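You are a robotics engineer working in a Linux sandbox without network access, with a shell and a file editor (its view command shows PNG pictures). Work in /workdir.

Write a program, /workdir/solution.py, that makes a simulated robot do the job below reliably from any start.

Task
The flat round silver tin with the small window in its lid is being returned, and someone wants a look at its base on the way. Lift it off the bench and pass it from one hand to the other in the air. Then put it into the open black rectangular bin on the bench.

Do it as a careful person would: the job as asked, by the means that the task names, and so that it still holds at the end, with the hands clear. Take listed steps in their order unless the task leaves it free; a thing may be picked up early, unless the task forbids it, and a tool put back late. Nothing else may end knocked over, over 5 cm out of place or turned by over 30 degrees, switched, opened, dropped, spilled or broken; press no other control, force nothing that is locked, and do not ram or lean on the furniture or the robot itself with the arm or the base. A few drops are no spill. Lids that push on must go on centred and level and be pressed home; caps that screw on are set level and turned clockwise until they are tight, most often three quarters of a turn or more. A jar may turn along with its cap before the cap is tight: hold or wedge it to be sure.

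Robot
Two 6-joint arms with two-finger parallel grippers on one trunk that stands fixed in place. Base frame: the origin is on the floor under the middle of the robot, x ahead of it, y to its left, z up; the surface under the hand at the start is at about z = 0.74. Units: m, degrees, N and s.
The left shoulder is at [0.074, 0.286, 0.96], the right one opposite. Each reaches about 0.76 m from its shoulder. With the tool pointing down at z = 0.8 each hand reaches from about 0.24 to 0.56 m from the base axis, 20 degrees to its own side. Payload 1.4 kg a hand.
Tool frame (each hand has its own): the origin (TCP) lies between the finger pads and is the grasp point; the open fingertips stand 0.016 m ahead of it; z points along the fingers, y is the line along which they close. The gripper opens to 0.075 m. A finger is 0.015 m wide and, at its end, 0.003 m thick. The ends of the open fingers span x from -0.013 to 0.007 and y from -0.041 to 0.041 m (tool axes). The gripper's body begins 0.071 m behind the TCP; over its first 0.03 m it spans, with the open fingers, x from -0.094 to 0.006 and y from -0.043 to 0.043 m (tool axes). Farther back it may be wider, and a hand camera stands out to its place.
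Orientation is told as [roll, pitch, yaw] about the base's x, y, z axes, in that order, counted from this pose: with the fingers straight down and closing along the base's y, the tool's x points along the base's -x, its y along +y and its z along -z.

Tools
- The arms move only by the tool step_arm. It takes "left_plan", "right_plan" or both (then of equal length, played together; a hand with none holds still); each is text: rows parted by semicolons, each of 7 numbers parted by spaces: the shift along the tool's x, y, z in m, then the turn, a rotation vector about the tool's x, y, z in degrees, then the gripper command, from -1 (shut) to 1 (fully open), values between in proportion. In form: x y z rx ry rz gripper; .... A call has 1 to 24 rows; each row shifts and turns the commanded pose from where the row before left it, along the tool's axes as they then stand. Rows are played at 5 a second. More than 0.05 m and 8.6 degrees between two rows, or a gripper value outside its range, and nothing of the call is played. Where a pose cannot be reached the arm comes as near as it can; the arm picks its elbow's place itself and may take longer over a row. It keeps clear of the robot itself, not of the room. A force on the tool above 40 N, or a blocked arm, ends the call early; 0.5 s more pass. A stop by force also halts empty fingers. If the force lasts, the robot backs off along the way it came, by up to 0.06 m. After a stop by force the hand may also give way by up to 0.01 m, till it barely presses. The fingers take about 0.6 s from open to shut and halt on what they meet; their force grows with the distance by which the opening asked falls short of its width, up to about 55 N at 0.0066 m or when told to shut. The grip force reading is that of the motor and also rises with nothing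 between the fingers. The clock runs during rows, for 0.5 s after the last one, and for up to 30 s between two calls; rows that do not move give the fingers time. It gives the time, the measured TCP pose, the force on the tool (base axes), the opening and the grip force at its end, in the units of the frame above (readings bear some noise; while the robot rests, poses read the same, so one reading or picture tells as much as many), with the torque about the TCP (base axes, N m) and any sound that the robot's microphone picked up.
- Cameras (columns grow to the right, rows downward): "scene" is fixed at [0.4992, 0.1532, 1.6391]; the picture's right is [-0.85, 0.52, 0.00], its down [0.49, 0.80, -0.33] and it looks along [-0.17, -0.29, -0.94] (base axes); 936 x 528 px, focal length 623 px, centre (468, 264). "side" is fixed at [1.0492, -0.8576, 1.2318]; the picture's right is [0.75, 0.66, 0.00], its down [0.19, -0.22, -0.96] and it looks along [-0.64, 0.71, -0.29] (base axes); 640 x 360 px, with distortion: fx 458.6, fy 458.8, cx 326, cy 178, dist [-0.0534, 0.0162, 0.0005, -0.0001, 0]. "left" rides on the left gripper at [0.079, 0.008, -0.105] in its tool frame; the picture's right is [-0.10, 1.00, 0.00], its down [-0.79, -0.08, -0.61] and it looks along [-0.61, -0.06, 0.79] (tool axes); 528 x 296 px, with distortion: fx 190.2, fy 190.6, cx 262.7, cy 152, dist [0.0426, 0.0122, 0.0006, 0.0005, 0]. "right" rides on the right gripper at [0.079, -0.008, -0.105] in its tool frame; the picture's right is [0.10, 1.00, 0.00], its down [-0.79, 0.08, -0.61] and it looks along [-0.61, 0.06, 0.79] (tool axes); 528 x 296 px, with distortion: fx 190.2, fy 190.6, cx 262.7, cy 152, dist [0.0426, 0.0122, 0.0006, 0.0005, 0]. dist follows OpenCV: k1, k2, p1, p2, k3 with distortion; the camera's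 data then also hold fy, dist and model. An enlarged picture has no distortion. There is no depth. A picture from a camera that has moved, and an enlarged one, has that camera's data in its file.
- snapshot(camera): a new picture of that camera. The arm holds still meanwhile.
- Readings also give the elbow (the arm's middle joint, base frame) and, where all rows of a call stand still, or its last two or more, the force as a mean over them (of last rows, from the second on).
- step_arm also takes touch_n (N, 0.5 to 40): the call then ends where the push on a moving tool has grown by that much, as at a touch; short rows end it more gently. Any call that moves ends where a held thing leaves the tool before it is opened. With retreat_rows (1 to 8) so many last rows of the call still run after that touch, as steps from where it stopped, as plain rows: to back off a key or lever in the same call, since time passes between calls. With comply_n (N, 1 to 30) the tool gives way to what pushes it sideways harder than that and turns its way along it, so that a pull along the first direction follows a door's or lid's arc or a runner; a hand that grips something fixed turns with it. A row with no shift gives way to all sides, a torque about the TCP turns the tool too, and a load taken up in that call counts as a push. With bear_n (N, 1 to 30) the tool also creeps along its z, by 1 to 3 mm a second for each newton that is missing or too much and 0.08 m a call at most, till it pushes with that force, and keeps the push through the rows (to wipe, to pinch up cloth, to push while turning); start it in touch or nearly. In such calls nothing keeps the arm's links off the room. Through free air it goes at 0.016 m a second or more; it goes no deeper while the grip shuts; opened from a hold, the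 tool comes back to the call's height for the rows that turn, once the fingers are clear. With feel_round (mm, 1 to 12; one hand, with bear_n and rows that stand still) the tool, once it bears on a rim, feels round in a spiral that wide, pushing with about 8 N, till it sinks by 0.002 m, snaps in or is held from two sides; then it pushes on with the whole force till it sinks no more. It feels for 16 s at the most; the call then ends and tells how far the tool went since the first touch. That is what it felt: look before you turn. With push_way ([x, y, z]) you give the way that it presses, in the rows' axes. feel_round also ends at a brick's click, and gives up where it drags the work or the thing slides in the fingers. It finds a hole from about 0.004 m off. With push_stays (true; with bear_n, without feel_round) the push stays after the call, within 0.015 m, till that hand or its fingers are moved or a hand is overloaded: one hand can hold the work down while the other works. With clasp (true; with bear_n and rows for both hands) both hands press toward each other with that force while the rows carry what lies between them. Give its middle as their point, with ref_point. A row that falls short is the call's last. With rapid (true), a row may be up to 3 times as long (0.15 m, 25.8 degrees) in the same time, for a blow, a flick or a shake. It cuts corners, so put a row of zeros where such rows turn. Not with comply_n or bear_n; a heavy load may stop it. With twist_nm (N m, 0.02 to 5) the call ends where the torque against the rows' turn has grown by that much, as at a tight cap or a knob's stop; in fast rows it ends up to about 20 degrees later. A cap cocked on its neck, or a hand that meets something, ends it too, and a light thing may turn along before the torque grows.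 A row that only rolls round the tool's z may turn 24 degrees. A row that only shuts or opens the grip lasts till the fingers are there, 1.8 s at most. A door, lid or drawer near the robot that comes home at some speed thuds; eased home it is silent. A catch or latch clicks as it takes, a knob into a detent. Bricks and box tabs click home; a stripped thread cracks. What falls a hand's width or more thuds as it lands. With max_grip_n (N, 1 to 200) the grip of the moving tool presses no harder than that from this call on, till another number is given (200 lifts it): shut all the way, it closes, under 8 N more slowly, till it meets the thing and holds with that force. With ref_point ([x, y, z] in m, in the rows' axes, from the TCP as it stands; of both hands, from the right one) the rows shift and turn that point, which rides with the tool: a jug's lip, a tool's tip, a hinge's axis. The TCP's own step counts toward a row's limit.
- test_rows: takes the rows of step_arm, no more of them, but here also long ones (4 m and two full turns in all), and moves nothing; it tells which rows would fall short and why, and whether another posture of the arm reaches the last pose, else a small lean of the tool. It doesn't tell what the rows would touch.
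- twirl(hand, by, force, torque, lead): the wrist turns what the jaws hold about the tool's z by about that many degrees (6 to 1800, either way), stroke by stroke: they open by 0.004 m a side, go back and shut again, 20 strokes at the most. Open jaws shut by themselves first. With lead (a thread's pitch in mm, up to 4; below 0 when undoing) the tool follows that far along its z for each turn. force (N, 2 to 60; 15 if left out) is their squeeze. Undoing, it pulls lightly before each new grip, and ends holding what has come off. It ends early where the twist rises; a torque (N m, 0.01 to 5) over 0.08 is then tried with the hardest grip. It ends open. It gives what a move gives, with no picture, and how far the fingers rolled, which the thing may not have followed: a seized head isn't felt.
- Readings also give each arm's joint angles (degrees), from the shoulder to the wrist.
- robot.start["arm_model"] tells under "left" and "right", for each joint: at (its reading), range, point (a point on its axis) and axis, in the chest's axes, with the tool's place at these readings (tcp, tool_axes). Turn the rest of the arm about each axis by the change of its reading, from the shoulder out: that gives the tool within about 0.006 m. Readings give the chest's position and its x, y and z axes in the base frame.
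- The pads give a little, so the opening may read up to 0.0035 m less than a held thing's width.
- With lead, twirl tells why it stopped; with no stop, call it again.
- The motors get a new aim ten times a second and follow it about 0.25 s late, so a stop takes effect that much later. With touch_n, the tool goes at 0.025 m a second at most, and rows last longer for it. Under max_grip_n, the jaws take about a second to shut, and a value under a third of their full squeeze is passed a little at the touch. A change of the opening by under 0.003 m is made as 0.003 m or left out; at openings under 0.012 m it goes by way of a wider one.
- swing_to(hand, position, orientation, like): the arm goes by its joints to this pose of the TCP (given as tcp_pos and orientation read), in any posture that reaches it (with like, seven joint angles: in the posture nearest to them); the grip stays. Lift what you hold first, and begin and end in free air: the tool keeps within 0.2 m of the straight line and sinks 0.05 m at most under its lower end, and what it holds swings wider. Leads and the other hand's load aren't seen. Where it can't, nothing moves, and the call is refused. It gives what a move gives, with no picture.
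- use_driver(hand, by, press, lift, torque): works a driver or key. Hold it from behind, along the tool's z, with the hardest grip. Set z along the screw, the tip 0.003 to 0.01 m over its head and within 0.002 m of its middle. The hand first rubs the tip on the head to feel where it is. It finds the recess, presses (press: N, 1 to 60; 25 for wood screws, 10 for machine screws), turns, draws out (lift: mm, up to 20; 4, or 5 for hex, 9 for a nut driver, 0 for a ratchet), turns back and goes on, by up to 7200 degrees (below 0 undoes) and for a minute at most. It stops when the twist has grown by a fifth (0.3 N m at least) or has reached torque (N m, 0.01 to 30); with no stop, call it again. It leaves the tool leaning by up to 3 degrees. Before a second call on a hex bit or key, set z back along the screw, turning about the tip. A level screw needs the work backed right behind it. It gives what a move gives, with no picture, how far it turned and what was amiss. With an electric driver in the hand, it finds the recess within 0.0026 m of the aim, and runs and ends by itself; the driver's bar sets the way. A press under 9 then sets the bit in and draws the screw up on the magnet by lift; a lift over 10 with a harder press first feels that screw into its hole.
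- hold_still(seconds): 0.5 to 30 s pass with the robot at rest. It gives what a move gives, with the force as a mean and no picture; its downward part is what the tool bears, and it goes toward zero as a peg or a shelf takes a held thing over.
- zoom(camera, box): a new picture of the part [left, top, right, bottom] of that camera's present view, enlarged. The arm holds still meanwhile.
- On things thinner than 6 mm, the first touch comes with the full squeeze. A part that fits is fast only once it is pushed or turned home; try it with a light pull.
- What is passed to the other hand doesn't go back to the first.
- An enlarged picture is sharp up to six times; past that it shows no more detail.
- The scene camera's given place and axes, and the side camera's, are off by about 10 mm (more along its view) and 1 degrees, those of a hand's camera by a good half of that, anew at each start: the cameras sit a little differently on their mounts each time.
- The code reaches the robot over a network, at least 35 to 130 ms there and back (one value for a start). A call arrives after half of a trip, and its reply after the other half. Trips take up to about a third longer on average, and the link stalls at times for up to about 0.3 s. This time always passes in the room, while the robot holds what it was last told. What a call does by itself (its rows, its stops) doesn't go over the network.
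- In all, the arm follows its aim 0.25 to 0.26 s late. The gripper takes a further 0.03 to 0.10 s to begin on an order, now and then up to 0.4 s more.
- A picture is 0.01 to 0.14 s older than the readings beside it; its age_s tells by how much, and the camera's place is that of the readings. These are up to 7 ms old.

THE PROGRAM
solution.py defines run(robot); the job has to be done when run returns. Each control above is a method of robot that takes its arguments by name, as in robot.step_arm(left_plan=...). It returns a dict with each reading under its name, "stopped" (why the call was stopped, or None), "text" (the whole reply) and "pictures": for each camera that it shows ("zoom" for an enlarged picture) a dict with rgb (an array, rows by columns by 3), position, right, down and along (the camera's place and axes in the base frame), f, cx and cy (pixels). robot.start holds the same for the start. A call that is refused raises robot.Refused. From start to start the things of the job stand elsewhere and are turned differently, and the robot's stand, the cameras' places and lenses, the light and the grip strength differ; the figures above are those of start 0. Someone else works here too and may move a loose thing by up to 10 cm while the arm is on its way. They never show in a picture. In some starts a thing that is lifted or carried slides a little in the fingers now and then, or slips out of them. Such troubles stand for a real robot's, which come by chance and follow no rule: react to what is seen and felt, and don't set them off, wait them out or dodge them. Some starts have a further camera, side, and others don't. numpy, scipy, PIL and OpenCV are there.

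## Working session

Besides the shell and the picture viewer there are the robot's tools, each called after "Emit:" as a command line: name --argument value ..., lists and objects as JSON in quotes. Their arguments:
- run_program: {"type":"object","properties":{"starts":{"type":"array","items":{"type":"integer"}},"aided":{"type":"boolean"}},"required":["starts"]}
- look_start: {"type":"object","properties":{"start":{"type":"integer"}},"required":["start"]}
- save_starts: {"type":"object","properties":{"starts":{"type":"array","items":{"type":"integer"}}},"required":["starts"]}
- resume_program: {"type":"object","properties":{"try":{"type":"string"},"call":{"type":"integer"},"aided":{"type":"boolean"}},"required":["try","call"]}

Start 0 reads:
t: 0.0
left_tcp_pos: [0.2701, 0.0436, 1.0021]
left_orientation: [0.0, -0.4, -0.2]
left_wrist_force: [0.1, -0.1, 0.1]
left_wrist_torque: [0.02, 0.01, -0.02]
left_grip_width: 0.0749
left_finger_force: 0.1
left_joint angles: [45.4, 19.9, 0.0, 76.1, 83.7, 90.3, 45.2]
left_elbow: [0.137, 0.2219, 1.2079]
right_tcp_pos: [0.3256, -0.2221, 1.0015]
right_orientation: [0.6, -0.1, -0.1]
right_wrist_force: [0.0, -0.6, -0.5]
right_wrist_torque: [0.01, 0.02, -0.02]
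right_grip_width: 0.0749
right_finger_force: 0.1
right_joint angles: [13.8, 10.3, 0.0, 88.5, 81.0, 89.5, 13.9]
right_elbow: [0.1249, -0.284, 1.2199]
chest position: [-0.0001, 0.0001, 0.9598]
chest axes: [[1.0, -0.0002, 0.0], [0.0002, 1.0, 0.0], [0.0, 0.0, 1.0]]
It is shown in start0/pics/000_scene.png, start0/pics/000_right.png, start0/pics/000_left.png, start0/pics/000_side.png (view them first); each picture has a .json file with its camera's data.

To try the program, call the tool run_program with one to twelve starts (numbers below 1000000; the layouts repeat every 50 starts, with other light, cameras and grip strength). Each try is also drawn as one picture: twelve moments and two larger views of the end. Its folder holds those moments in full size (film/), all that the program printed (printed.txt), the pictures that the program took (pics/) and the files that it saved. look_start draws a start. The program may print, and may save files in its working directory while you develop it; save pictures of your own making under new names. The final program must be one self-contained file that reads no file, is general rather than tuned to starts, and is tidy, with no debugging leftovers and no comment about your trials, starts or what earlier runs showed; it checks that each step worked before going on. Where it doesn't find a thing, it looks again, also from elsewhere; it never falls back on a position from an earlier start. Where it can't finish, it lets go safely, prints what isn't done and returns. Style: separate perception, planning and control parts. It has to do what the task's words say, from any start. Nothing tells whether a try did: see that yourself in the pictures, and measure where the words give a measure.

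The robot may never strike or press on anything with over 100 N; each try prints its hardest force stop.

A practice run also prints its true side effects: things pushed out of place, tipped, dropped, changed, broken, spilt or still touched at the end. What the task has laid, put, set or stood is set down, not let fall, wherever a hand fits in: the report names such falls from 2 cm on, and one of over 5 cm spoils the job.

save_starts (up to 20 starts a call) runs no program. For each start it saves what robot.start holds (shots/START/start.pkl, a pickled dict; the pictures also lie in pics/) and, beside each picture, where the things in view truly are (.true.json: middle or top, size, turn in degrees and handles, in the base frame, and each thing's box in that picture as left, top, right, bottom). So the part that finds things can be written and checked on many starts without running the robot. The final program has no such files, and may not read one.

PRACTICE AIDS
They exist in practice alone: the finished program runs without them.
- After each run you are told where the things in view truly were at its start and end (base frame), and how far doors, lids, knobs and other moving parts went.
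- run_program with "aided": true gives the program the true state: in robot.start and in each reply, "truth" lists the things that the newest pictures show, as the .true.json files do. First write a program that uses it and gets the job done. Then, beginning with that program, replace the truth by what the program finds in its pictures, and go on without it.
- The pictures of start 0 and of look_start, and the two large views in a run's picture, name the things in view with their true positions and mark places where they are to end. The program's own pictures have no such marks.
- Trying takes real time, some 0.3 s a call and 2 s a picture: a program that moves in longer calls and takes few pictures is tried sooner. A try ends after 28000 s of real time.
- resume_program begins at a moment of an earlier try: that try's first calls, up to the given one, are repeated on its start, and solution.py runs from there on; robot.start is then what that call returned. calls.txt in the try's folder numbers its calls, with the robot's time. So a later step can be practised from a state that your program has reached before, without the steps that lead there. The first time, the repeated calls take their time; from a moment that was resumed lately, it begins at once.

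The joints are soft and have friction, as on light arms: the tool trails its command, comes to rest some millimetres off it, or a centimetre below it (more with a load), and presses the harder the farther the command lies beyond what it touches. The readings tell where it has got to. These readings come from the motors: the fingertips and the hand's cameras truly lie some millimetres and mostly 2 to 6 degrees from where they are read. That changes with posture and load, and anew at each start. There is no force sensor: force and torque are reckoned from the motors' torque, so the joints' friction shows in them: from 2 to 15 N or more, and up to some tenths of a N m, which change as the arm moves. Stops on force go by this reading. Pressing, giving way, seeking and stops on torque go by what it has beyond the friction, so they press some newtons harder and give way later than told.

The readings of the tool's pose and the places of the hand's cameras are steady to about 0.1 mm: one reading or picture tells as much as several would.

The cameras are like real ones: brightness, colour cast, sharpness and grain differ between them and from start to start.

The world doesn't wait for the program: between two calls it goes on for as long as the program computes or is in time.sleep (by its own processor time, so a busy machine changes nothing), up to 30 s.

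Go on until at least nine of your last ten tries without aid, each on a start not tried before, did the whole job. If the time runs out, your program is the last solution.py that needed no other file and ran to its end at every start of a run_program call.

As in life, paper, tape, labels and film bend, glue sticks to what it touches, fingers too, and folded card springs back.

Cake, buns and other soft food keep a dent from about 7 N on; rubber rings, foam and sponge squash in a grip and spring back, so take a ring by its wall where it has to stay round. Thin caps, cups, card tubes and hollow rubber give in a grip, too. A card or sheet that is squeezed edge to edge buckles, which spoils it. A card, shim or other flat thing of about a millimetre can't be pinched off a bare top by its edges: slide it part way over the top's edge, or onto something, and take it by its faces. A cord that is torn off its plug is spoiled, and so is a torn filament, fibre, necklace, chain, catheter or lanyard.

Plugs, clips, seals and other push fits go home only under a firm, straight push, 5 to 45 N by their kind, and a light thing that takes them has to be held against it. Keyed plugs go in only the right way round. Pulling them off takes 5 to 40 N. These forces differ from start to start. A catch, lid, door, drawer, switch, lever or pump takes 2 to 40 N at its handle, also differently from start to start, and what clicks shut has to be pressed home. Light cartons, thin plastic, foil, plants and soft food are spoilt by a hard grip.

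```bash
cd /workdir; ls -laR . | head -50; cat start0/pics/*.json; nproc; free -g; python3 -c "import numpy, scipy, cv2, PIL; print(numpy.__version__, scipy.__version__, cv2.__version__, PIL.__version__)"; python3 --version; pip list 2>/dev/null
```

```text
.:
total 16
drwxr-xr-x  4 agent agent 4096 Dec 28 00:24 .
drwxr-xr-x 22 root  root  4096 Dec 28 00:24 ..
drwxr-xr-x  2 agent agent 4096 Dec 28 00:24 pics
drwxr-xr-x  3 agent agent 4096 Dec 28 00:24 start0

./pics:
total 8
drwxr-xr-x 2 agent agent 4096 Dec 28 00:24 .
drwxr-xr-x 4 agent agent 4096 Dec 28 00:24 ..

./start0:
total 12
drwxr-xr-x 3 agent agent 4096 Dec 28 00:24 .
drwxr-xr-x 4 agent agent 4096 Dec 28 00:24 ..
drwxr-xr-x 2 agent agent 4096 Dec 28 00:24 pics

./start0/pics:
total 1588
drwxr-xr-x 2 agent agent   4096 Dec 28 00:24 .
drwxr-xr-x 3 agent agent   4096 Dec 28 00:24 ..
-rw-r--r-- 1 agent agent    276 Jan  1  1970 000_left.json
-rw-r--r-- 1 agent agent 228122 Jan  1  1970 000_left.png
-rw-r--r-- 1 agent agent    276 Jan  1  1970 000_right.json
-rw-r--r-- 1 agent agent 217149 Jan  1  1970 000_right.png
-rw-r--r-- 1 agent agent    197 Jan  1  1970 000_scene.json
-rw-r--r-- 1 agent agent 782414 Jan  1  1970 000_scene.png
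-rw-r--r-- 1 agent agent    276 Jan  1  1970 000_side.json
-rw-r--r-- 1 agent agent 360541 Jan  1  1970 000_side.png
{"position": [0.1907, 0.0521, 1.1058], "right": [0.1013, 0.9948, 0.0001], "down": [0.7818, -0.0797, 0.6184], "along": [0.6153, -0.0627, -0.7858], "f": 190.2, "cx": 262.7, "cy": 152.0, "fy": 190.6, "dist": [0.0426, 0.0122, 0.0006, 0.0005, 0], "model": "radial", "age_s": 0.095}{"position": [0.2462, -0.2308, 1.1059], "right": [-0.0965, 0.9953, 0.0095], "down": [0.7858, 0.0702, 0.6145], "along": [0.6109, 0.0668, -0.7889], "f": 190.2, "cx": 262.7, "cy": 152.0, "fy": 190.6, "dist": [0.0426, 0.0122, 0.0006, 0.0005, 0], "model": "radial", "age_s": 0.101}{"position": [0.4992, 0.1532, 1.6391], "right": [-0.8538, 0.5206, 0.0], "down": [0.4907, 0.8047, -0.3342], "along": [-0.174, -0.2853, -0.9425], "f": 623.4, "cx": 468.0, "cy": 264.0, "age_s": 0.106}{"position": [1.0492, -0.8576, 1.2318], "right": [0.7469, 0.6649, 0.0], "down": [0.1923, -0.2161, -0.9572], "along": [-0.6365, 0.715, -0.2893], "f": 458.6, "cx": 326.0, "cy": 178.0, "fy": 458.8, "dist": [-0.0534, 0.0162, 0.0005, -0.0001, 0], "model": "radial", "age_s": 0.091}2
               total        used        free      shared  buff/cache   available
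Mem:               3           0           3           0           0           3
Swap:              0           0           0
2.3.5 1.16.1 4.12.0 12.3.0
Python 3.13.15
```

View /workdir/start0/pics/000_scene.png

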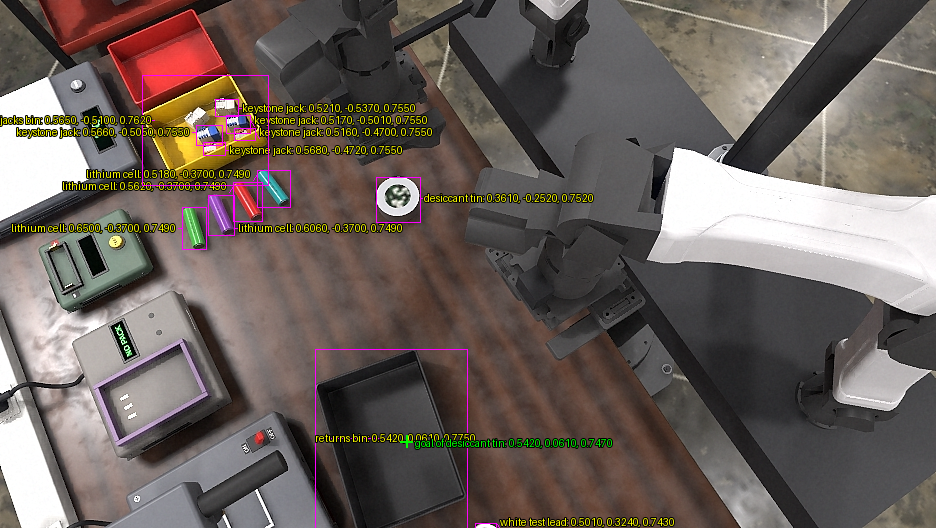

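View /workdir/start0/pics/000_right.png

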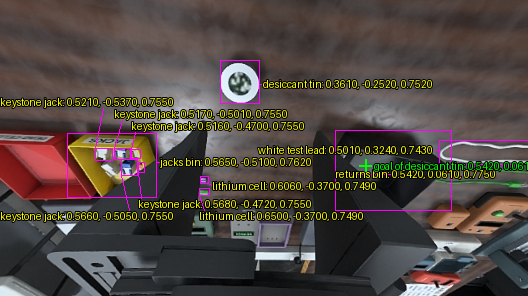

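View /workdir/start0/pics/000_left.png

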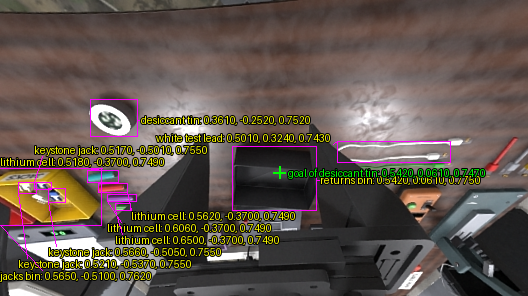

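View /workdir/start0/pics/000_side.png

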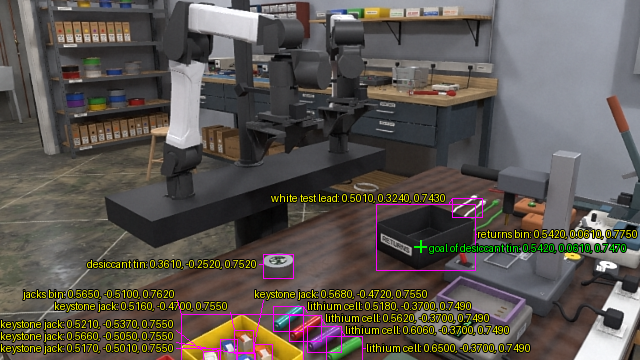

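Emit:
save_starts --starts '[0,1,2,3,4,5,6,7,8,9,10,11,12,13,14,15,16,17,18,19]'

```text
shots/0: start.pkl, pics/000_scene.true.json, pics/000_right.true.json, pics/000_left.true.json, pics/000_side.true.json
shots/1: start.pkl, pics/000_scene.true.json, pics/000_right.true.json, pics/000_left.true.json, pics/000_side.true.json
shots/2: start.pkl, pics/000_scene.true.json, pics/000_right.true.json, pics/000_left.true.json, pics/000_side.true.json
shots/3: start.pkl, pics/000_scene.true.json, pics/000_right.true.json, pics/000_left.true.json, pics/000_side.true.json
shots/4: start.pkl, pics/000_scene.true.json, pics/000_right.true.json, pics/000_left.true.json, pics/000_side.true.json
shots/5: start.pkl, pics/000_scene.true.json, pics/000_right.true.json, pics/000_left.true.json, pics/000_side.true.json
shots/6: start.pkl, pics/000_scene.true.json, pics/000_right.true.json, pics/000_left.true.json, pics/000_side.true.json
shots/7: start.pkl, pics/000_scene.true.json, pics/000_right.true.json, pics/000_left.true.json, pics/000_side.true.json
shots/8: start.pkl, pics/000_scene.true.json, pics/000_right.true.json, pics/000_left.true.json, pics/000_side.true.json
shots/9: start.pkl, pics/000_scene.true.json, pics/000_right.true.json, pics/000_left.true.json, pics/000_side.true.json
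shots/10: start.pkl, pics/000_scene.true.json, pics/000_right.true.json, pics/000_left.true.json, pics/000_side.true.json
shots/11: start.pkl, pics/000_scene.true.json, pics/000_right.true.json, pics/000_left.true.json, pics/000_side.true.json
shots/12: start.pkl, pics/000_scene.true.json, pics/000_right.true.json, pics/000_left.true.json, pics/000_side.true.json
shots/13: start.pkl, pics/000_scene.true.json, pics/000_right.true.json, pics/000_left.true.json, pics/000_side.true.json
shots/14: start.pkl, pics/000_scene.true.json, pics/000_right.true.json, pics/000_left.true.json, pics/000_side.true.json
shots/15: start.pkl, pics/000_scene.true.json, pics/000_right.true.json, pics/000_left.true.json, pics/000_side.true.json
shots/16: start.pkl, pics/000_scene.true.json, pics/000_right.true.json, pics/000_left.true.json, pics/000_side.true.json
shots/17: start.pkl, pics/000_scene.true.json, pics/000_right.true.json, pics/000_left.true.json, pics/000_side.true.json
shots/18: start.pkl, pics/000_scene.true.json, pics/000_right.true.json, pics/000_left.true.json, pics/000_side.true.json
shots/19: start.pkl, pics/000_scene.true.json, pics/000_right.true.json, pics/000_left.true.json, pics/000_side.true.json
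```

```bash
cd /workdir; ls shots/0 shots/0/pics; cat shots/0/pics/000_scene.true.json; echo; python3 -c "
import pickle
s=pickle.load(open('shots/0/start.pkl','rb'))
for k,v in s.items():
    if k=='pictures':
        for c,p in v.items(): print(c,{a:(b if a!='rgb' else b.shape) for a,b in p.items()})
    else: print(k,':',repr(v))
"
```

```text
shots/0:
pics
start.pkl

shots/0/pics:
000_left.json
000_left.png
000_left.true.json
000_right.json
000_right.png
000_right.true.json
000_scene.json
000_scene.png
000_scene.true.json
000_side.json
000_side.png
000_side.true.json
{"time_s": 0.0, "things": [{"name": "desiccant tin", "centre": [0.361, -0.252, 0.752], "size": [0.066, 0.066, 0.025], "yaw": -98.0, "tilt": 0, "foot_top_z": [0.74, 0.765], "box": [376, 177, 420, 222]}, {"name": "returns bin", "centre": [0.542, 0.061, 0.775], "size": [0.14, 0.2, 0.07], "yaw": -11.0, "tilt": 0, "foot_top_z": [0.74, 0.81], "box": [315, 349, 467, 528]}, {"name": "lithium cell", "centre": [0.518, -0.37, 0.749], "size": [0.066, 0.017, 0.018], "yaw": -83.0, "tilt": 0, "foot_top_z": [0.74, 0.758], "box": [257, 170, 290, 207]}, {"name": "lithium cell", "centre": [0.562, -0.37, 0.749], "size": [0.066, 0.017, 0.018], "yaw": -88.0, "tilt": 0, "foot_top_z": [0.74, 0.758], "box": [233, 182, 262, 221]}, {"name": "keystone jack", "centre": [0.516, -0.47, 0.755], "size": [0.017, 0.031, 0.022], "yaw": -98.0, "tilt": 0, "foot_top_z": [0.744, 0.766], "box": [234, 128, 255, 140]}, {"name": "lithium cell", "centre": [0.606, -0.37, 0.749], "size": [0.066, 0.017, 0.018], "yaw": -93.0, "tilt": 0, "foot_top_z": [0.74, 0.758], "box": [208, 195, 234, 235]}, {"name": "keystone jack", "centre": [0.517, -0.501, 0.755], "size": [0.017, 0.031, 0.022], "yaw": -107.0, "tilt": 0, "foot_top_z": [0.744, 0.766], "box": [226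, 115, 250, 133]}, {"name": "keystone jack", "centre": [0.568, -0.472, 0.755], "size": [0.017, 0.031, 0.022], "yaw": -108.0, "tilt": 0, "foot_top_z": [0.744, 0.766], "box": [203, 142, 225, 155]}, {"name": "lithium cell", "centre": [0.65, -0.37, 0.749], "size": [0.066, 0.017, 0.018], "yaw": -98.0, "tilt": 0, "foot_top_z": [0.74, 0.758], "box": [182, 207, 206, 249]}, {"name": "white test lead", "centre": [0.501, 0.324, 0.743], "corners": [[0.512, 0.217, 0.743], [0.522, 0.428, 0.746], [0.482, 0.453, 0.746], [0.49, 0.214, 0.743]], "top_z": 0.746, "box": [475, 523, 496, 528]}, {"name": "keystone jack", "centre": [0.566, -0.505, 0.755], "size": [0.017, 0.031, 0.022], "yaw": -97.0, "tilt": 0, "foot_top_z": [0.744, 0.766], "box": [196, 125, 222, 145]}, {"name": "keystone jack", "centre": [0.521, -0.537, 0.755], "size": [0.017, 0.031, 0.022], "yaw": -114.0, "tilt": 0, "foot_top_z": [0.744, 0.766], "box": [215, 99, 238, 116]}, {"name": "jacks bin", "centre": [0.565, -0.51, 0.762], "size": [0.12, 0.15, 0.045], "yaw": -90.0, "tilt": 0, "foot_top_z": [0.74, 0.785], "box": [142, 75, 268, 185]}]}
stopped : None
text : 't: 0.0\nleft_tcp_pos: [0.2701, 0.0436, 1.0021]\nleft_orientation: [0.0, -0.4, -0.2]\nleft_wrist_force: [0.1, -0.1, 0.1]\nleft_wrist_torque: [0.02, 0.01, -0.02]\nleft_grip_width: 0.0749\nleft_finger_force: 0.1\nleft_joint angles: [45.4, 19.9, 0.0, 76.1, 83.7, 90.3, 45.2]\nleft_elbow: [0.137, 0.2219, 1.2079]\nright_tcp_pos: [0.3256, -0.2221, 1.0015]\nright_orientation: [0.6, -0.1, -0.1]\nright_wrist_force: [0.0, -0.6, -0.5]\nright_wrist_torque: [0.01, 0.02, -0.02]\nright_grip_width: 0.0749\nright_finger_force: 0.1\nright_joint angles: [13.8, 10.3, 0.0, 88.5, 81.0, 89.5, 13.9]\nright_elbow: [0.1249, -0.284, 1.2199]\nchest position: [-0.0001, 0.0001, 0.9598]\nchest axes: [[1.0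, -0.0002, 0.0], [0.0002, 1.0, 0.0], [0.0, 0.0, 1.0]]'
t : 0.0
left_tcp_pos : [0.2701, 0.0436, 1.0021]
left_orientation : [0.0, -0.4, -0.2]
left_wrist_force : [0.1, -0.1, 0.1]
left_wrist_torque : [0.02, 0.01, -0.02]
left_grip_width : 0.0749
left_finger_force : 0.1
left_joint angles : [45.4, 19.9, 0.0, 76.1, 83.7, 90.3, 45.2]
left_elbow : [0.137, 0.2219, 1.2079]
right_tcp_pos : [0.3256, -0.2221, 1.0015]
right_orientation : [0.6, -0.1, -0.1]
right_wrist_force : [0.0, -0.6, -0.5]
right_wrist_torque : [0.01, 0.02, -0.02]
right_grip_width : 0.0749
right_finger_force : 0.1
right_joint angles : [13.8, 10.3, 0.0, 88.5, 81.0, 89.5, 13.9]
right_elbow : [0.1249, -0.284, 1.2199]
chest position : [-0.0001, 0.0001, 0.9598]
chest axes : [[1.0, -0.0002, 0.0], [0.0002, 1.0, 0.0], [0.0, 0.0, 1.0]]
scene {'position': array([0.4992, 0.1532, 1.6391]), 'right': array([-0.8538,  0.5206,  0.    ]), 'down': array([ 0.4907,  0.8047, -0.3342]), 'along': array([-0.174 , -0.2853, -0.9425]), 'f': 623.4, 'cx': 468.0, 'cy': 264.0, 'age_s': 0.106, 'rgb': (528, 936, 3)}
right {'position': array([ 0.2462, -0.2308,  1.1059]), 'right': array([-0.0965,  0.9953,  0.0095]), 'down': array([0.7858, 0.0702, 0.6145]), 'along': array([ 0.6109,  0.0668, -0.7889]), 'f': 190.2, 'cx': 262.7, 'cy': 152.0, 'fy': 190.6, 'dist': array([0.0426, 0.0122, 0.0006, 0.0005, 0.    ]), 'model': 'radial', 'age_s': 0.101, 'rgb': (296, 528, 3)}
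left {'position': array([0.1907, 0.0521, 1.1058]), 'right': array([1.013e-01, 9.948e-01, 1.000e-04]), 'down': array([ 0.7818, -0.0797,  0.6184]), 'along': array([ 0.6153, -0.0627, -0.7858]), 'f': 190.2, 'cx': 262.7, 'cy': 152.0, 'fy': 190.6, 'dist': array([0.0426, 0.0122, 0.0006, 0.0005, 0.    ]), 'model': 'radial', 'age_s': 0.095, 'rgb': (296, 528, 3)}
side {'position': array([ 1.0492, -0.8576,  1.2318]), 'right': array([0.7469, 0.6649, 0.    ]), 'down': array([ 0.1923, -0.2161, -0.9572]), 'along': array([-0.6365,  0.715 , -0.2893]), 'f': 458.6, 'cx': 326.0, 'cy': 178.0, 'fy': 458.8, 'dist': array([-0.0534,  0.0162,  0.0005, -0.0001,  0.    ]), 'model': 'radial', 'age_s': 0.091, 'rgb': (360, 640, 3)}
arm_model : {'left': {'at': [45.41, 19.86, 0.0, 76.09, 83.73, 90.27, 45.18], 'range': [[-148.0, 173.0], [-88.0, 118.0], [0.0, 0.0], [2.0, 175.0], [-88.0, 88.0], [2.0, 178.0], [-118.0, 118.0]], 'point': [[0.06, 0.3, -0.0409], [0.074, 0.2857, 0.0], [0.074, 0.2857, 0.0], [0.137, 0.2219, 0.2483], [0.3124, 0.0439, 0.2826], [0.3405, 0.0155, 0.2088], [0.313, 0.0436, 0.1733]], 'axis': [[0.0, 0.0, -1.0], [0.7122, 0.702, 0.0], [0.0, 0.0, 0.0], [0.7122, 0.702, 0.0], [0.7122, 0.702, 0.0], [0.702, -0.7121, 0.0057], [-0.0073, 0.0008, 1.0]], 'slides': [False, False, False, False, False, False, False], 'tcp': [0.27, 0.0437, 0.042], 'tool_axes': [[-1.0, 0.004, -0.0073], [0.004, 1.0, -0.0008], [0.0073, -0.0008, -1.0]]}, 'right': {'at': [13.85, 10.26, 0.0, 88.52, 81.0, 89.46, 13.91], 'range': [[-148.0, 173.0], [-88.0, 118.0], [0.0, 0.0], [2.0, 175.0], [-88.0, 88.0], [2.0, 178.0], [-118.0, 118.0]], 'point': [[0.06, -0.3, -0.0409], [0.0794, -0.2952, 0.0], [0.0794, -0.2952, 0.0], [0.1251, -0.2839, 0.2598], [0.369, -0.2238, 0.2817], [0.4077, -0.2143, 0.2078], [0.3694, -0.2234, 0.1724]], 'axis': [[0.0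, 0.0, 1.0], [-0.2393, 0.9709, 0.0], [0.0, 0.0, 0.0], [-0.2393, 0.9709, 0.0], [-0.2393, 0.9709, 0.0], [-0.9709, -0.2393, -0.0038], [0.0014, 0.01, -0.9999]], 'slides': [False, False, False, False, False, False, False], 'tcp': [0.3256, -0.222, 0.0413], 'tool_axes': [[-1.0, 0.0011, -0.0014], [0.0011, 1.0, 0.01], [0.0014, 0.01, -0.9999]]}}
```

Emit:
save_starts --starts '[20,21,22,23,24,25,26,27,28,29,30,31,32,33,34,35,36,37,38,39]'

```text
shots/20: start.pkl, pics/000_scene.true.json, pics/000_right.true.json, pics/000_left.true.json, pics/000_side.true.json
shots/21: start.pkl, pics/000_scene.true.json, pics/000_right.true.json, pics/000_left.true.json, pics/000_side.true.json
shots/22: start.pkl, pics/000_scene.true.json, pics/000_right.true.json, pics/000_left.true.json, pics/000_side.true.json
shots/23: start.pkl, pics/000_scene.true.json, pics/000_right.true.json, pics/000_left.true.json, pics/000_side.true.json
shots/24: start.pkl, pics/000_scene.true.json, pics/000_right.true.json, pics/000_left.true.json, pics/000_side.true.json
shots/25: start.pkl, pics/000_scene.true.json, pics/000_right.true.json, pics/000_left.true.json, pics/000_side.true.json
shots/26: start.pkl, pics/000_scene.true.json, pics/000_right.true.json, pics/000_left.true.json, pics/000_side.true.json
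shots/27: start.pkl, pics/000_scene.true.json, pics/000_right.true.json, pics/000_left.true.json, pics/000_side.true.json
shots/28: start.pkl, pics/000_scene.true.json, pics/000_right.true.json, pics/000_left.true.json, pics/000_side.true.json
shots/29: start.pkl, pics/000_scene.true.json, pics/000_right.true.json, pics/000_left.true.json, pics/000_side.true.json
shots/30: start.pkl, pics/000_scene.true.json, pics/000_right.true.json, pics/000_left.true.json, pics/000_side.true.json
shots/31: start.pkl, pics/000_scene.true.json, pics/000_right.true.json, pics/000_left.true.json, pics/000_side.true.json
shots/32: start.pkl, pics/000_scene.true.json, pics/000_right.true.json, pics/000_left.true.json, pics/000_side.true.json
shots/33: start.pkl, pics/000_scene.true.json, pics/000_right.true.json, pics/000_left.true.json, pics/000_side.true.json
shots/34: start.pkl, pics/000_scene.true.json, pics/000_right.true.json, pics/000_left.true.json, pics/000_side.true.json
shots/35: start.pkl, pics/000_scene.true.json, pics/000_right.true.json, pics/000_left.true.json, pics/000_side.true.json
shots/36: start.pkl, pics/000_scene.true.json, pics/000_right.true.json, pics/000_left.true.json, pics/000_side.true.json
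shots/37: start.pkl, pics/000_scene.true.json, pics/000_right.true.json, pics/000_left.true.json, pics/000_side.true.json
shots/38: start.pkl, pics/000_scene.true.json, pics/000_right.true.json, pics/000_left.true.json, pics/000_side.true.json
shots/39: start.pkl, pics/000_scene.true.json, pics/000_right.true.json, pics/000_left.true.json, pics/000_side.true.json
```

```bash
cd /workdir; cat > summ.py <<'E'
import pickle,json,glob,os,numpy as np
for i in sorted(int(x) for x in os.listdir('shots')):
    s=pickle.load(open(f'shots/{i}/start.pkl','rb'))
    th={}
    for f in glob.glob(f'shots/{i}/pics/*.true.json'):
        for t in json.load(open(f))['things']:
            th.setdefault(t['name'],[t,[]])[1].append(f.split('_')[-1][:2])
    tin=th.get('desiccant tin',[None,[]]); b=th.get('returns bin',[None,[]])
    print(i,'tin',tin[0] and (tin[0]['centre'],tin[0]['size'],tin[0]['foot_top_z']),tin[1],'bin',b[0] and (b[0]['centre'],b[0]['size'],b[0]['yaw']),b[1])
    print('    L',s['left_tcp_pos'],'R',s['right_tcp_pos'],'chest',s['chest position'], 'scene',s['pictures']['scene']['position'],s['pictures']['scene']['rgb'].shape, sorted(set(th)-{'desiccant tin','returns bin'}))
E
python3 summ.py
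```

```text
0 tin ([0.361, -0.252, 0.752], [0.066, 0.066, 0.025], [0.74, 0.765]) ['si', 'sc', 'ri', 'le'] bin ([0.542, 0.061, 0.775], [0.14, 0.2, 0.07], -11.0) ['si', 'sc', 'ri', 'le']
    L [0.2701, 0.0436, 1.0021] R [0.3256, -0.2221, 1.0015] chest [-0.0001, 0.0001, 0.9598] scene [0.4992 0.1532 1.6391] (528, 936, 3) ['jacks bin', 'keystone jack', 'lithium cell', 'white test lead']
1 tin ([0.488, -0.237, 0.752], [0.066, 0.066, 0.025], [0.74, 0.765]) ['si', 'sc', 'ri', 'le'] bin ([0.435, 0.135, 0.775], [0.14, 0.2, 0.07], 115.0) ['si', 'sc', 'ri', 'le']
    L [0.257, 0.0917, 1.0027] R [0.2441, -0.4834, 1.0004] chest [-0.0001, -0.0001, 0.9598] scene [ 0.5363 -0.0383  1.7518] (528, 936, 3) ['jacks bin', 'keystone jack', 'lithium cell']
2 tin ([0.412, -0.2, 0.752], [0.066, 0.066, 0.025], [0.74, 0.765]) ['si', 'sc', 'ri', 'le'] bin ([0.446, 0.025, 0.775], [0.14, 0.2, 0.07], 55.0) ['si', 'sc', 'ri', 'le']
    L [0.2703, 0.0395, 1.0021] R [0.3243, -0.224, 1.0014] chest [-0.0001, -0.0001, 0.96] scene [0.6015 0.0922 1.6068] (528, 936, 3) ['keystone jack', 'lithium cell']
3 tin ([0.678, -0.264, 0.752], [0.066, 0.066, 0.025], [0.74, 0.765]) ['si', 'sc', 'ri', 'le'] bin ([0.571, -0.037, 0.775], [0.14, 0.2, 0.07], 13.0) ['si', 'sc', 'ri', 'le']
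    L [0.2696, 0.048, 1.0019] R [0.3048, -0.2468, 1.0011] chest [0.0, 0.0, 0.9601] scene [ 0.2757 -0.1142  1.6988] (528, 936, 3) ['keystone jack', 'lithium cell']
4 tin ([0.447, -0.308, 0.752], [0.066, 0.066, 0.025], [0.74, 0.765]) ['si', 'sc', 'ri', 'le'] bin ([0.421, 0.12, 0.775], [0.14, 0.2, 0.07], -82.0) ['si', 'sc', 'ri', 'le']
    L [0.2708, 0.0404, 1.0021] R [0.2227, -0.5014, 1.0002] chest [0.0001, -0.0, 0.96] scene [ 0.5336 -0.4221  1.7053] (528, 936, 3) ['keystone jack', 'lithium cell']
5 tin ([0.691, -0.159, 0.752], [0.066, 0.066, 0.025], [0.74, 0.765]) ['si', 'sc', 'ri', 'le'] bin ([0.601, 0.084, 0.775], [0.14, 0.2, 0.07], -180.0) ['si', 'sc', 'ri', 'le']
    L [0.3028, 0.1437, 1.0016] R [0.3039, -0.1483, 1.0047] chest [-0.0, -0.0, 0.9602] scene [0.2155 0.0075 1.6615] (528, 936, 3) ['keystone jack', 'lithium cell', 'white test lead']
6 tin ([0.445, -0.19, 0.752], [0.066, 0.066, 0.025], [0.74, 0.765]) ['si', 'sc', 'ri', 'le'] bin ([0.471, 0.028, 0.775], [0.14, 0.2, 0.07], 109.0) ['si', 'sc', 'ri', 'le']
    L [0.2665, 0.0643, 1.0021] R [0.3294, -0.2167, 1.0015] chest [0.0001, 0.0002, 0.9601] scene [ 0.6604 -0.0363  1.596 ] (528, 936, 3) ['keystone jack', 'lithium cell']
7 tin ([0.551, -0.213, 0.752], [0.066, 0.066, 0.025], [0.74, 0.765]) ['si', 'sc', 'ri', 'le'] bin ([0.479, 0.161, 0.775], [0.14, 0.2, 0.07], -96.0) ['si', 'sc', 'ri', 'le']
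    L [0.2645, 0.0726, 1.0019] R [0.2544, -0.472, 1.0011] chest [-0.0002, 0.0, 0.96] scene [0.2905 0.299  2.0481] (528, 936, 3) ['jacks bin', 'keystone jack', 'lithium cell']
8 tin ([0.424, -0.207, 0.752], [0.066, 0.066, 0.025], [0.74, 0.765]) ['si', 'sc', 'ri', 'le'] bin ([0.523, 0.111, 0.775], [0.14, 0.2, 0.07], 104.0) ['si', 'sc', 'ri', 'le']
    L [0.3093, 0.1238, 1.0019] R [0.3276, -0.2195, 1.0015] chest [-0.0, 0.0, 0.9601] scene [0.6579 0.0724 1.6246] (528, 936, 3) ['insert press handle', 'insert press power switch', 'jacks bin', 'keystone jack', 'lithium cell', 'white test lead']
9 tin ([0.601, 0.017, 0.752], [0.066, 0.066, 0.025], [0.74, 0.765]) ['si', 'sc', 'ri', 'le'] bin ([0.416, 0.194, 0.775], [0.14, 0.2, 0.07], 86.0) ['si', 'sc', 'ri', 'le']
    L [0.3077, 0.2492, 1.0009] R [0.2699, -0.0456, 1.0019] chest [-0.0002, 0.0, 0.96] scene [ 0.247  -0.0993  1.6627] (528, 936, 3) ['green test lead', 'lithium cell', 'white test lead']
10 tin ([0.714, -0.109, 0.752], [0.066, 0.066, 0.025], [0.74, 0.765]) ['si', 'sc', 'ri', 'le'] bin ([0.489, 0.084, 0.775], [0.14, 0.2, 0.07], -61.0) ['si', 'sc', 'ri', 'le']
    L [0.2572, 0.0936, 1.0012] R [0.2578, -0.4653, 0.9977] chest [-0.0, 0.0001, 0.9601] scene [ 0.5806 -0.3677  1.7518] (528, 936, 3) ['keystone jack']
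11 tin ([0.588, -0.224, 0.752], [0.066, 0.066, 0.025], [0.74, 0.765]) ['si', 'sc', 'ri', 'le'] bin ([0.432, 0.212, 0.775], [0.14, 0.2, 0.07], 174.0) ['si', 'sc', 'ri', 'le']
    L [0.31, 0.1208, 1.0017] R [0.2621, -0.4671, 0.9993] chest [0.0, -0.0001, 0.96] scene [0.5828 0.2032 2.1047] (528, 936, 3) ['jacks bin', 'keystone jack', 'lithium cell', 'white test lead']
12 tin ([0.413, -0.073, 0.752], [0.066, 0.066, 0.025], [0.74, 0.765]) ['si', 'sc', 'ri', 'le'] bin ([0.524, 0.102, 0.775], [0.14, 0.2, 0.07], 37.0) ['si', 'sc', 'ri', 'le']
    L [0.2928, 0.1622, 1.0012] R [0.2658, -0.4557, 0.9987] chest [0.0, 0.0001, 0.9601] scene [ 0.6734 -0.0268  1.6961] (528, 936, 3) ['dead cells bin', 'jacks bin', 'keystone jack', 'lithium cell', 'white test lead']
13 tin ([0.593, -0.063, 0.752], [0.066, 0.066, 0.025], [0.74, 0.765]) ['si', 'sc', 'ri', 'le'] bin ([0.536, 0.09, 0.775], [0.14, 0.2, 0.07], -103.0) ['si', 'sc', 'ri', 'le']
    L [0.2457, 0.1162, 1.0332] R [0.3031, -0.1495, 1.0047] chest [-0.0, 0.0, 0.96] scene [0.5792 0.2526 1.6168] (528, 936, 3) ['lithium cell']
14 tin ([0.618, -0.155, 0.752], [0.066, 0.066, 0.025], [0.74, 0.765]) ['si', 'sc', 'ri', 'le'] bin ([0.453, 0.071, 0.775], [0.14, 0.2, 0.07], 79.0) ['si', 'sc', 'ri', 'le']
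    L [0.3106, 0.1229, 1.0018] R [0.2867, -0.1684, 1.0009] chest [0.0001, -0.0001, 0.9599] scene [ 0.7131 -0.0962  1.6622] (528, 936, 3) ['keystone jack', 'lithium cell', 'white test lead']
15 tin ([0.644, -0.152, 0.752], [0.066, 0.066, 0.025], [0.74, 0.765]) ['si', 'sc', 'ri', 'le'] bin ([0.555, 0.098, 0.775], [0.14, 0.2, 0.07], 101.0) ['si', 'sc', 'ri', 'le']
    L [0.3019, 0.1468, 1.002] R [0.2536, -0.47, 1.0251] chest [-0.0001, 0.0, 0.96] scene [ 0.4072 -0.058   1.7806] (528, 936, 3) []
16 tin ([0.438, -0.276, 0.752], [0.066, 0.066, 0.025], [0.74, 0.765]) ['si', 'sc', 'ri', 'le'] bin ([0.559, -0.032, 0.775], [0.14, 0.2, 0.07], -25.0) ['si', 'sc', 'ri', 'le']
    L [0.2706, 0.0309, 1.0028] R [0.2805, -0.2765, 1.001] chest [-0.0002, -0.0, 0.96] scene [0.4797 0.0677 1.635 ] (528, 936, 3) ['keystone jack', 'lithium cell']
17 tin ([0.563, -0.062, 0.752], [0.066, 0.066, 0.025], [0.74, 0.765]) ['si', 'sc', 'ri', 'le'] bin ([0.525, 0.137, 0.775], [0.14, 0.2, 0.07], -114.0) ['si', 'sc', 'ri', 'le']
    L [0.2873, 0.1663, 1.0014] R [0.2718, -0.4479, 0.9989] chest [-0.0001, -0.0, 0.9599] scene [ 0.542  -0.1901  1.7732] (528, 936, 3) ['keystone jack']
18 tin ([0.673, -0.221, 0.752], [0.066, 0.066, 0.025], [0.74, 0.765]) ['si', 'sc', 'ri', 'le'] bin ([0.518, 0.011, 0.775], [0.14, 0.2, 0.07], 98.0) ['si', 'sc', 'ri', 'le']
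    L [0.2692, 0.0436, 0.9941] R [0.2914, -0.1634, 1.0017] chest [0.0, -0.0001, 0.96] scene [ 0.4665 -0.2167  1.7096] (528, 936, 3) []
19 tin ([0.422, -0.219, 0.752], [0.066, 0.066, 0.025], [0.74, 0.765]) ['si', 'sc', 'ri', 'le'] bin ([0.582, 0.092, 0.775], [0.14, 0.2, 0.07], -163.0) ['si', 'sc', 'ri', 'le']
    L [0.3105, 0.1239, 1.0014] R [0.3014, -0.1426, 1.0018] chest [0.0, -0.0001, 0.9601] scene [ 0.4724 -0.1874  1.6691] (528, 936, 3) ['lithium cell', 'white test lead']
20 tin ([0.555, -0.129, 0.752], [0.066, 0.066, 0.025], [0.74, 0.765]) ['si', 'sc', 'ri', 'le'] bin ([0.543, 0.132, 0.775], [0.14, 0.2, 0.07], 142.0) ['si', 'sc', 'ri', 'le']
    L [0.3024, 0.1411, 1.0015] R [0.2974, -0.1499, 1.0013] chest [0.0, -0.0, 0.9599] scene [ 0.694  -0.0444  1.6481] (528, 936, 3) ['lithium cell']
21 tin ([0.715, -0.154, 0.752], [0.066, 0.066, 0.025], [0.74, 0.765]) ['si', 'sc', 'ri', 'le'] bin ([0.528, 0.139, 0.775], [0.14, 0.2, 0.07], 46.0) ['si', 'sc', 'ri', 'le']
    L [0.2976, 0.1486, 1.0017] R [0.3066, -0.1291, 1.0015] chest [-0.0003, 0.0, 0.9599] scene [ 0.5561 -0.0915  1.7489] (528, 936, 3) ['lithium cell']
22 tin ([0.527, -0.092, 0.752], [0.066, 0.066, 0.025], [0.74, 0.765]) ['si', 'sc', 'ri', 'le'] bin ([0.522, 0.104, 0.775], [0.14, 0.2, 0.07], -156.0) ['si', 'sc', 'ri', 'le']
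    L [0.2555, 0.0919, 1.0015] R [0.312, -0.1208, 1.002] chest [0.0, -0.0, 0.9599] scene [0.5199 0.257  1.6333] (528, 936, 3) ['insert press power switch', 'keystone jack', 'lithium cell', 'white test lead']
23 tin ([0.488, -0.129, 0.752], [0.066, 0.066, 0.025], [0.74, 0.765]) ['si', 'sc', 'ri', 'le'] bin ([0.473, 0.106, 0.775], [0.14, 0.2, 0.07], 5.0) ['si', 'sc', 'ri', 'le']
    L [0.3033, 0.1404, 1.0015] R [0.2999, -0.1524, 1.0045] chest [-0.0001, 0.0, 0.96] scene [0.486  0.0667 1.6768] (528, 936, 3) ['insert press power switch', 'keystone jack', 'lithium cell', 'white test lead']
24 tin ([0.531, -0.217, 0.752], [0.066, 0.066, 0.025], [0.74, 0.765]) ['si', 'sc', 'ri', 'le'] bin ([0.55, 0.054, 0.775], [0.14, 0.2, 0.07], 175.0) ['si', 'sc', 'ri', 'le']
    L [0.2632, 0.0763, 1.0016] R [0.236, -0.4912, 1.0] chest [0.0001, -0.0001, 0.96] scene [ 0.448  -0.1007  1.7597] (528, 936, 3) ['keystone jack', 'lithium cell']
25 tin ([0.519, -0.004, 0.752], [0.066, 0.066, 0.025], [0.74, 0.765]) ['si', 'sc', 'ri', 'le'] bin ([0.545, 0.188, 0.775], [0.14, 0.2, 0.07], -174.0) ['si', 'sc', 'ri', 'le']
    L [0.317, 0.2354, 1.0014] R [0.2571, -0.0885, 1.0018] chest [-0.0, -0.0, 0.9598] scene [0.5598 0.2054 1.6366] (528, 936, 3) ['green test lead', 'insert press handle', 'lithium cell', 'white lead first plug', 'white lead second plug', 'white test lead']
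26 tin ([0.548, -0.1, 0.752], [0.066, 0.066, 0.025], [0.74, 0.765]) ['si', 'sc', 'ri', 'le'] bin ([0.542, 0.115, 0.775], [0.14, 0.2, 0.07], -89.0) ['si', 'sc', 'ri', 'le']
    L [0.3046, 0.1344, 1.0019] R [0.302, -0.136, 1.0007] chest [0.0, -0.0001, 0.9601] scene [5.8510e-01 2.0000e-04 1.6425e+00] (528, 936, 3) ['lithium cell']
27 tin ([0.493, -0.056, 0.752], [0.066, 0.066, 0.025], [0.74, 0.765]) ['si', 'sc', 'ri', 'le'] bin ([0.476, 0.151, 0.775], [0.14, 0.2, 0.07], -80.0) ['si', 'sc', 'ri', 'le']
    L [0.3257, 0.2213, 1.0014] R [0.2777, -0.4419, 0.9982] chest [-0.0, 0.0001, 0.96] scene [ 0.2486 -0.0826  1.7333] (528, 936, 3) ['dead cells bin', 'green test lead', 'jacks bin', 'keystone jack', 'lithium cell', 'white test lead']
28 tin ([0.63, -0.157, 0.752], [0.066, 0.066, 0.025], [0.74, 0.765]) ['si', 'sc', 'ri', 'le'] bin ([0.503, 0.114, 0.775], [0.14, 0.2, 0.07], -62.0) ['si', 'sc', 'ri', 'le']
    L [0.2612, 0.0822, 1.0017] R [0.2996, -0.144, 1.0015] chest [0.0, 0.0001, 0.96] scene [0.5627 0.2519 1.6838] (528, 936, 3) ['lithium cell']
29 tin ([0.527, -0.117, 0.752], [0.066, 0.066, 0.025], [0.74, 0.765]) ['si', 'sc', 'ri', 'le'] bin ([0.52, 0.087, 0.775], [0.14, 0.2, 0.07], -74.0) ['si', 'sc', 'ri', 'le']
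    L [0.2989, 0.1509, 1.0014] R [0.2982, -0.1478, 1.0014] chest [-0.0, 0.0002, 0.96] scene [ 0.5332 -0.0114  2.004 ] (528, 936, 3) ['white test lead']
30 tin ([0.572, -0.059, 0.752], [0.066, 0.066, 0.025], [0.74, 0.765]) ['si', 'sc', 'ri', 'le'] bin ([0.454, 0.165, 0.775], [0.14, 0.2, 0.07], 80.0) ['si', 'sc', 'ri', 'le']
    L [0.2958, 0.1512, 1.0018] R [0.3074, -0.1282, 1.0015] chest [-0.0001, 0.0, 0.9602] scene [0.5897 0.0395 1.6789] (528, 936, 3) ['lithium cell', 'white test lead']
31 tin ([0.517, -0.238, 0.752], [0.066, 0.066, 0.025], [0.74, 0.765]) ['si', 'sc', 'ri', 'le'] bin ([0.539, 0.089, 0.775], [0.14, 0.2, 0.07], 101.0) ['si', 'sc', 'ri', 'le']
    L [0.2644, 0.0622, 1.0021] R [0.2375, -0.4885, 1.0032] chest [-0.0001, -0.0001, 0.9601] scene [ 0.6411 -0.1224  1.7515] (528, 936, 3) []
32 tin ([0.365, -0.194, 0.752], [0.066, 0.066, 0.025], [0.74, 0.765]) ['si', 'sc', 'ri', 'le'] bin ([0.439, 0.091, 0.775], [0.14, 0.2, 0.07], 169.0) ['si', 'sc', 'ri', 'le']
    L [0.2562, 0.0947, 1.0015] R [0.2959, -0.1519, 1.0014] chest [0.0, -0.0001, 0.96] scene [0.2957 0.2021 1.6467] (528, 936, 3) ['keystone jack', 'lithium cell', 'white test lead']
33 tin ([0.577, -0.155, 0.752], [0.066, 0.066, 0.025], [0.74, 0.765]) ['si', 'sc', 'ri', 'le'] bin ([0.485, 0.097, 0.775], [0.14, 0.2, 0.07], -68.0) ['si', 'sc', 'ri', 'le']
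    L [0.2596, 0.0884, 1.0013] R [0.2839, -0.1743, 1.0012] chest [0.0003, 0.0002, 0.9597] scene [0.3116 0.2345 1.6631] (528, 936, 3) ['lithium cell']
34 tin ([0.575, -0.202, 0.752], [0.066, 0.066, 0.025], [0.74, 0.765]) ['si', 'sc', 'ri', 'le'] bin ([0.488, 0.066, 0.775], [0.14, 0.2, 0.07], 28.0) ['si', 'sc', 'ri', 'le']
    L [0.2668, 0.0609, 1.0232] R [0.2399, -0.4867, 1.0301] chest [0.0001, 0.0001, 0.9599] scene [ 0.4517 -0.0758  1.7781] (528, 936, 3) ['keystone jack']
35 tin ([0.371, -0.143, 0.752], [0.066, 0.066, 0.025], [0.74, 0.765]) ['si', 'sc', 'ri', 'le'] bin ([0.418, 0.131, 0.775], [0.14, 0.2, 0.07], -120.0) ['si', 'sc', 'ri', 'le']
    L [0.3074, 0.1262, 1.0017] R [0.2914, -0.1634, 1.0014] chest [0.0001, 0.0001, 0.96] scene [0.4482 0.1099 1.6621] (528, 936, 3) ['green test lead', 'insert press power switch', 'keystone jack', 'lithium cell', 'white test lead']
36 tin ([0.59, -0.141, 0.752], [0.066, 0.066, 0.025], [0.74, 0.765]) ['si', 'sc', 'ri', 'le'] bin ([0.64, 0.039, 0.775], [0.14, 0.2, 0.07], 4.0) ['si', 'sc', 'ri', 'le']
    L [0.2605, 0.0835, 1.0015] R [0.2482, -0.4789, 0.9992] chest [0.0, 0.0, 0.9599] scene [ 0.5264 -0.3638  1.7548] (528, 936, 3) ['keystone jack']
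37 tin ([0.59, -0.13, 0.752], [0.066, 0.066, 0.025], [0.74, 0.765]) ['si', 'sc', 'ri', 'le'] bin ([0.408, 0.157, 0.775], [0.14, 0.2, 0.07], -173.0) ['si', 'sc', 'ri', 'le']
    L [0.2936, 0.1576, 1.0013] R [0.2992, -0.1475, 1.0021] chest [0.0, -0.0, 0.9599] scene [0.6262 0.0442 1.7195] (528, 936, 3) ['jacks bin', 'keystone jack', 'lithium cell', 'white test lead']
38 tin ([0.461, -0.253, 0.752], [0.066, 0.066, 0.025], [0.74, 0.765]) ['si', 'sc', 'ri', 'le'] bin ([0.43, 0.133, 0.775], [0.14, 0.2, 0.07], -179.0) ['si', 'sc', 'ri', 'le']
    L [0.2654, 0.0543, 1.0022] R [0.2385, -0.4881, 1.0003] chest [0.0001, 0.0, 0.9601] scene [0.4034 0.1368 1.7217] (528, 936, 3) ['jacks bin', 'keystone jack', 'lithium cell']
39 tin ([0.709, -0.017, 0.752], [0.066, 0.066, 0.025], [0.74, 0.765]) ['si', 'sc', 'ri', 'le'] bin ([0.586, 0.139, 0.775], [0.14, 0.2, 0.07], 176.0) ['si', 'sc', 'ri', 'le']
    L [0.3084, 0.1308, 1.0014] R [0.3125, -0.1202, 1.0017] chest [0.0001, -0.0, 0.9599] scene [0.4537 0.228  1.6627] (528, 936, 3) ['lithium cell']
```

Emit:
save_starts --starts '[40,41,42,43,44,45,46,47,48,49]'

```text
shots/40: start.pkl, pics/000_scene.true.json, pics/000_right.true.json, pics/000_left.true.json, pics/000_side.true.json
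shots/41: start.pkl, pics/000_scene.true.json, pics/000_right.true.json, pics/000_left.true.json, pics/000_side.true.json
shots/42: start.pkl, pics/000_scene.true.json, pics/000_right.true.json, pics/000_left.true.json, pics/000_side.true.json
shots/43: start.pkl, pics/000_scene.true.json, pics/000_right.true.json, pics/000_left.true.json, pics/000_side.true.json
shots/44: start.pkl, pics/000_scene.true.json, pics/000_right.true.json, pics/000_left.true.json, pics/000_side.true.json
shots/45: start.pkl, pics/000_scene.true.json, pics/000_right.true.json, pics/000_left.true.json, pics/000_side.true.json
shots/46: start.pkl, pics/000_scene.true.json, pics/000_right.true.json, pics/000_left.true.json, pics/000_side.true.json
shots/47: start.pkl, pics/000_scene.true.json, pics/000_right.true.json, pics/000_left.true.json, pics/000_side.true.json
shots/48: start.pkl, pics/000_scene.true.json, pics/000_right.true.json, pics/000_left.true.json, pics/000_side.true.json
shots/49: start.pkl, pics/000_scene.true.json, pics/000_right.true.json, pics/000_left.true.json, pics/000_side.true.json
```

```bash
cd /workdir; mkdir -p viz; cat > mont.py <<'E'
import sys,pickle,cv2,numpy as np
cam=sys.argv[1]; ids=[int(x) for x in sys.argv[3:]]
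ims=[]
for i in ids:
    s=pickle.load(open(f'shots/{i}/start.pkl','rb'))
    im=s['pictures'][cam]['rgb'][:,:,::-1].copy()
    if cam=='scene': im=cv2.resize(im,(702,396),interpolation=cv2.INTER_AREA)
    cv2.putText(im,str(i),(5,25),0,0.9,(0,255,255),2)
    ims.append(im)
n=3 if cam!='scene' else 3
while len(ims)%n: ims.append(ims[0]*0)
cv2.imwrite(sys.argv[2],np.vstack([np.hstack(ims[k:k+n]) for k in range(0,len(ims),n)]))
E
python3 mont.py scene viz/m1.png 1 2 3 4 5 6 7 8 9 10 11 12; python3 mont.py scene viz/m2.png 13 14 15 16 17 18 19 20 21 22 23 24
```

```text
(no output)
```

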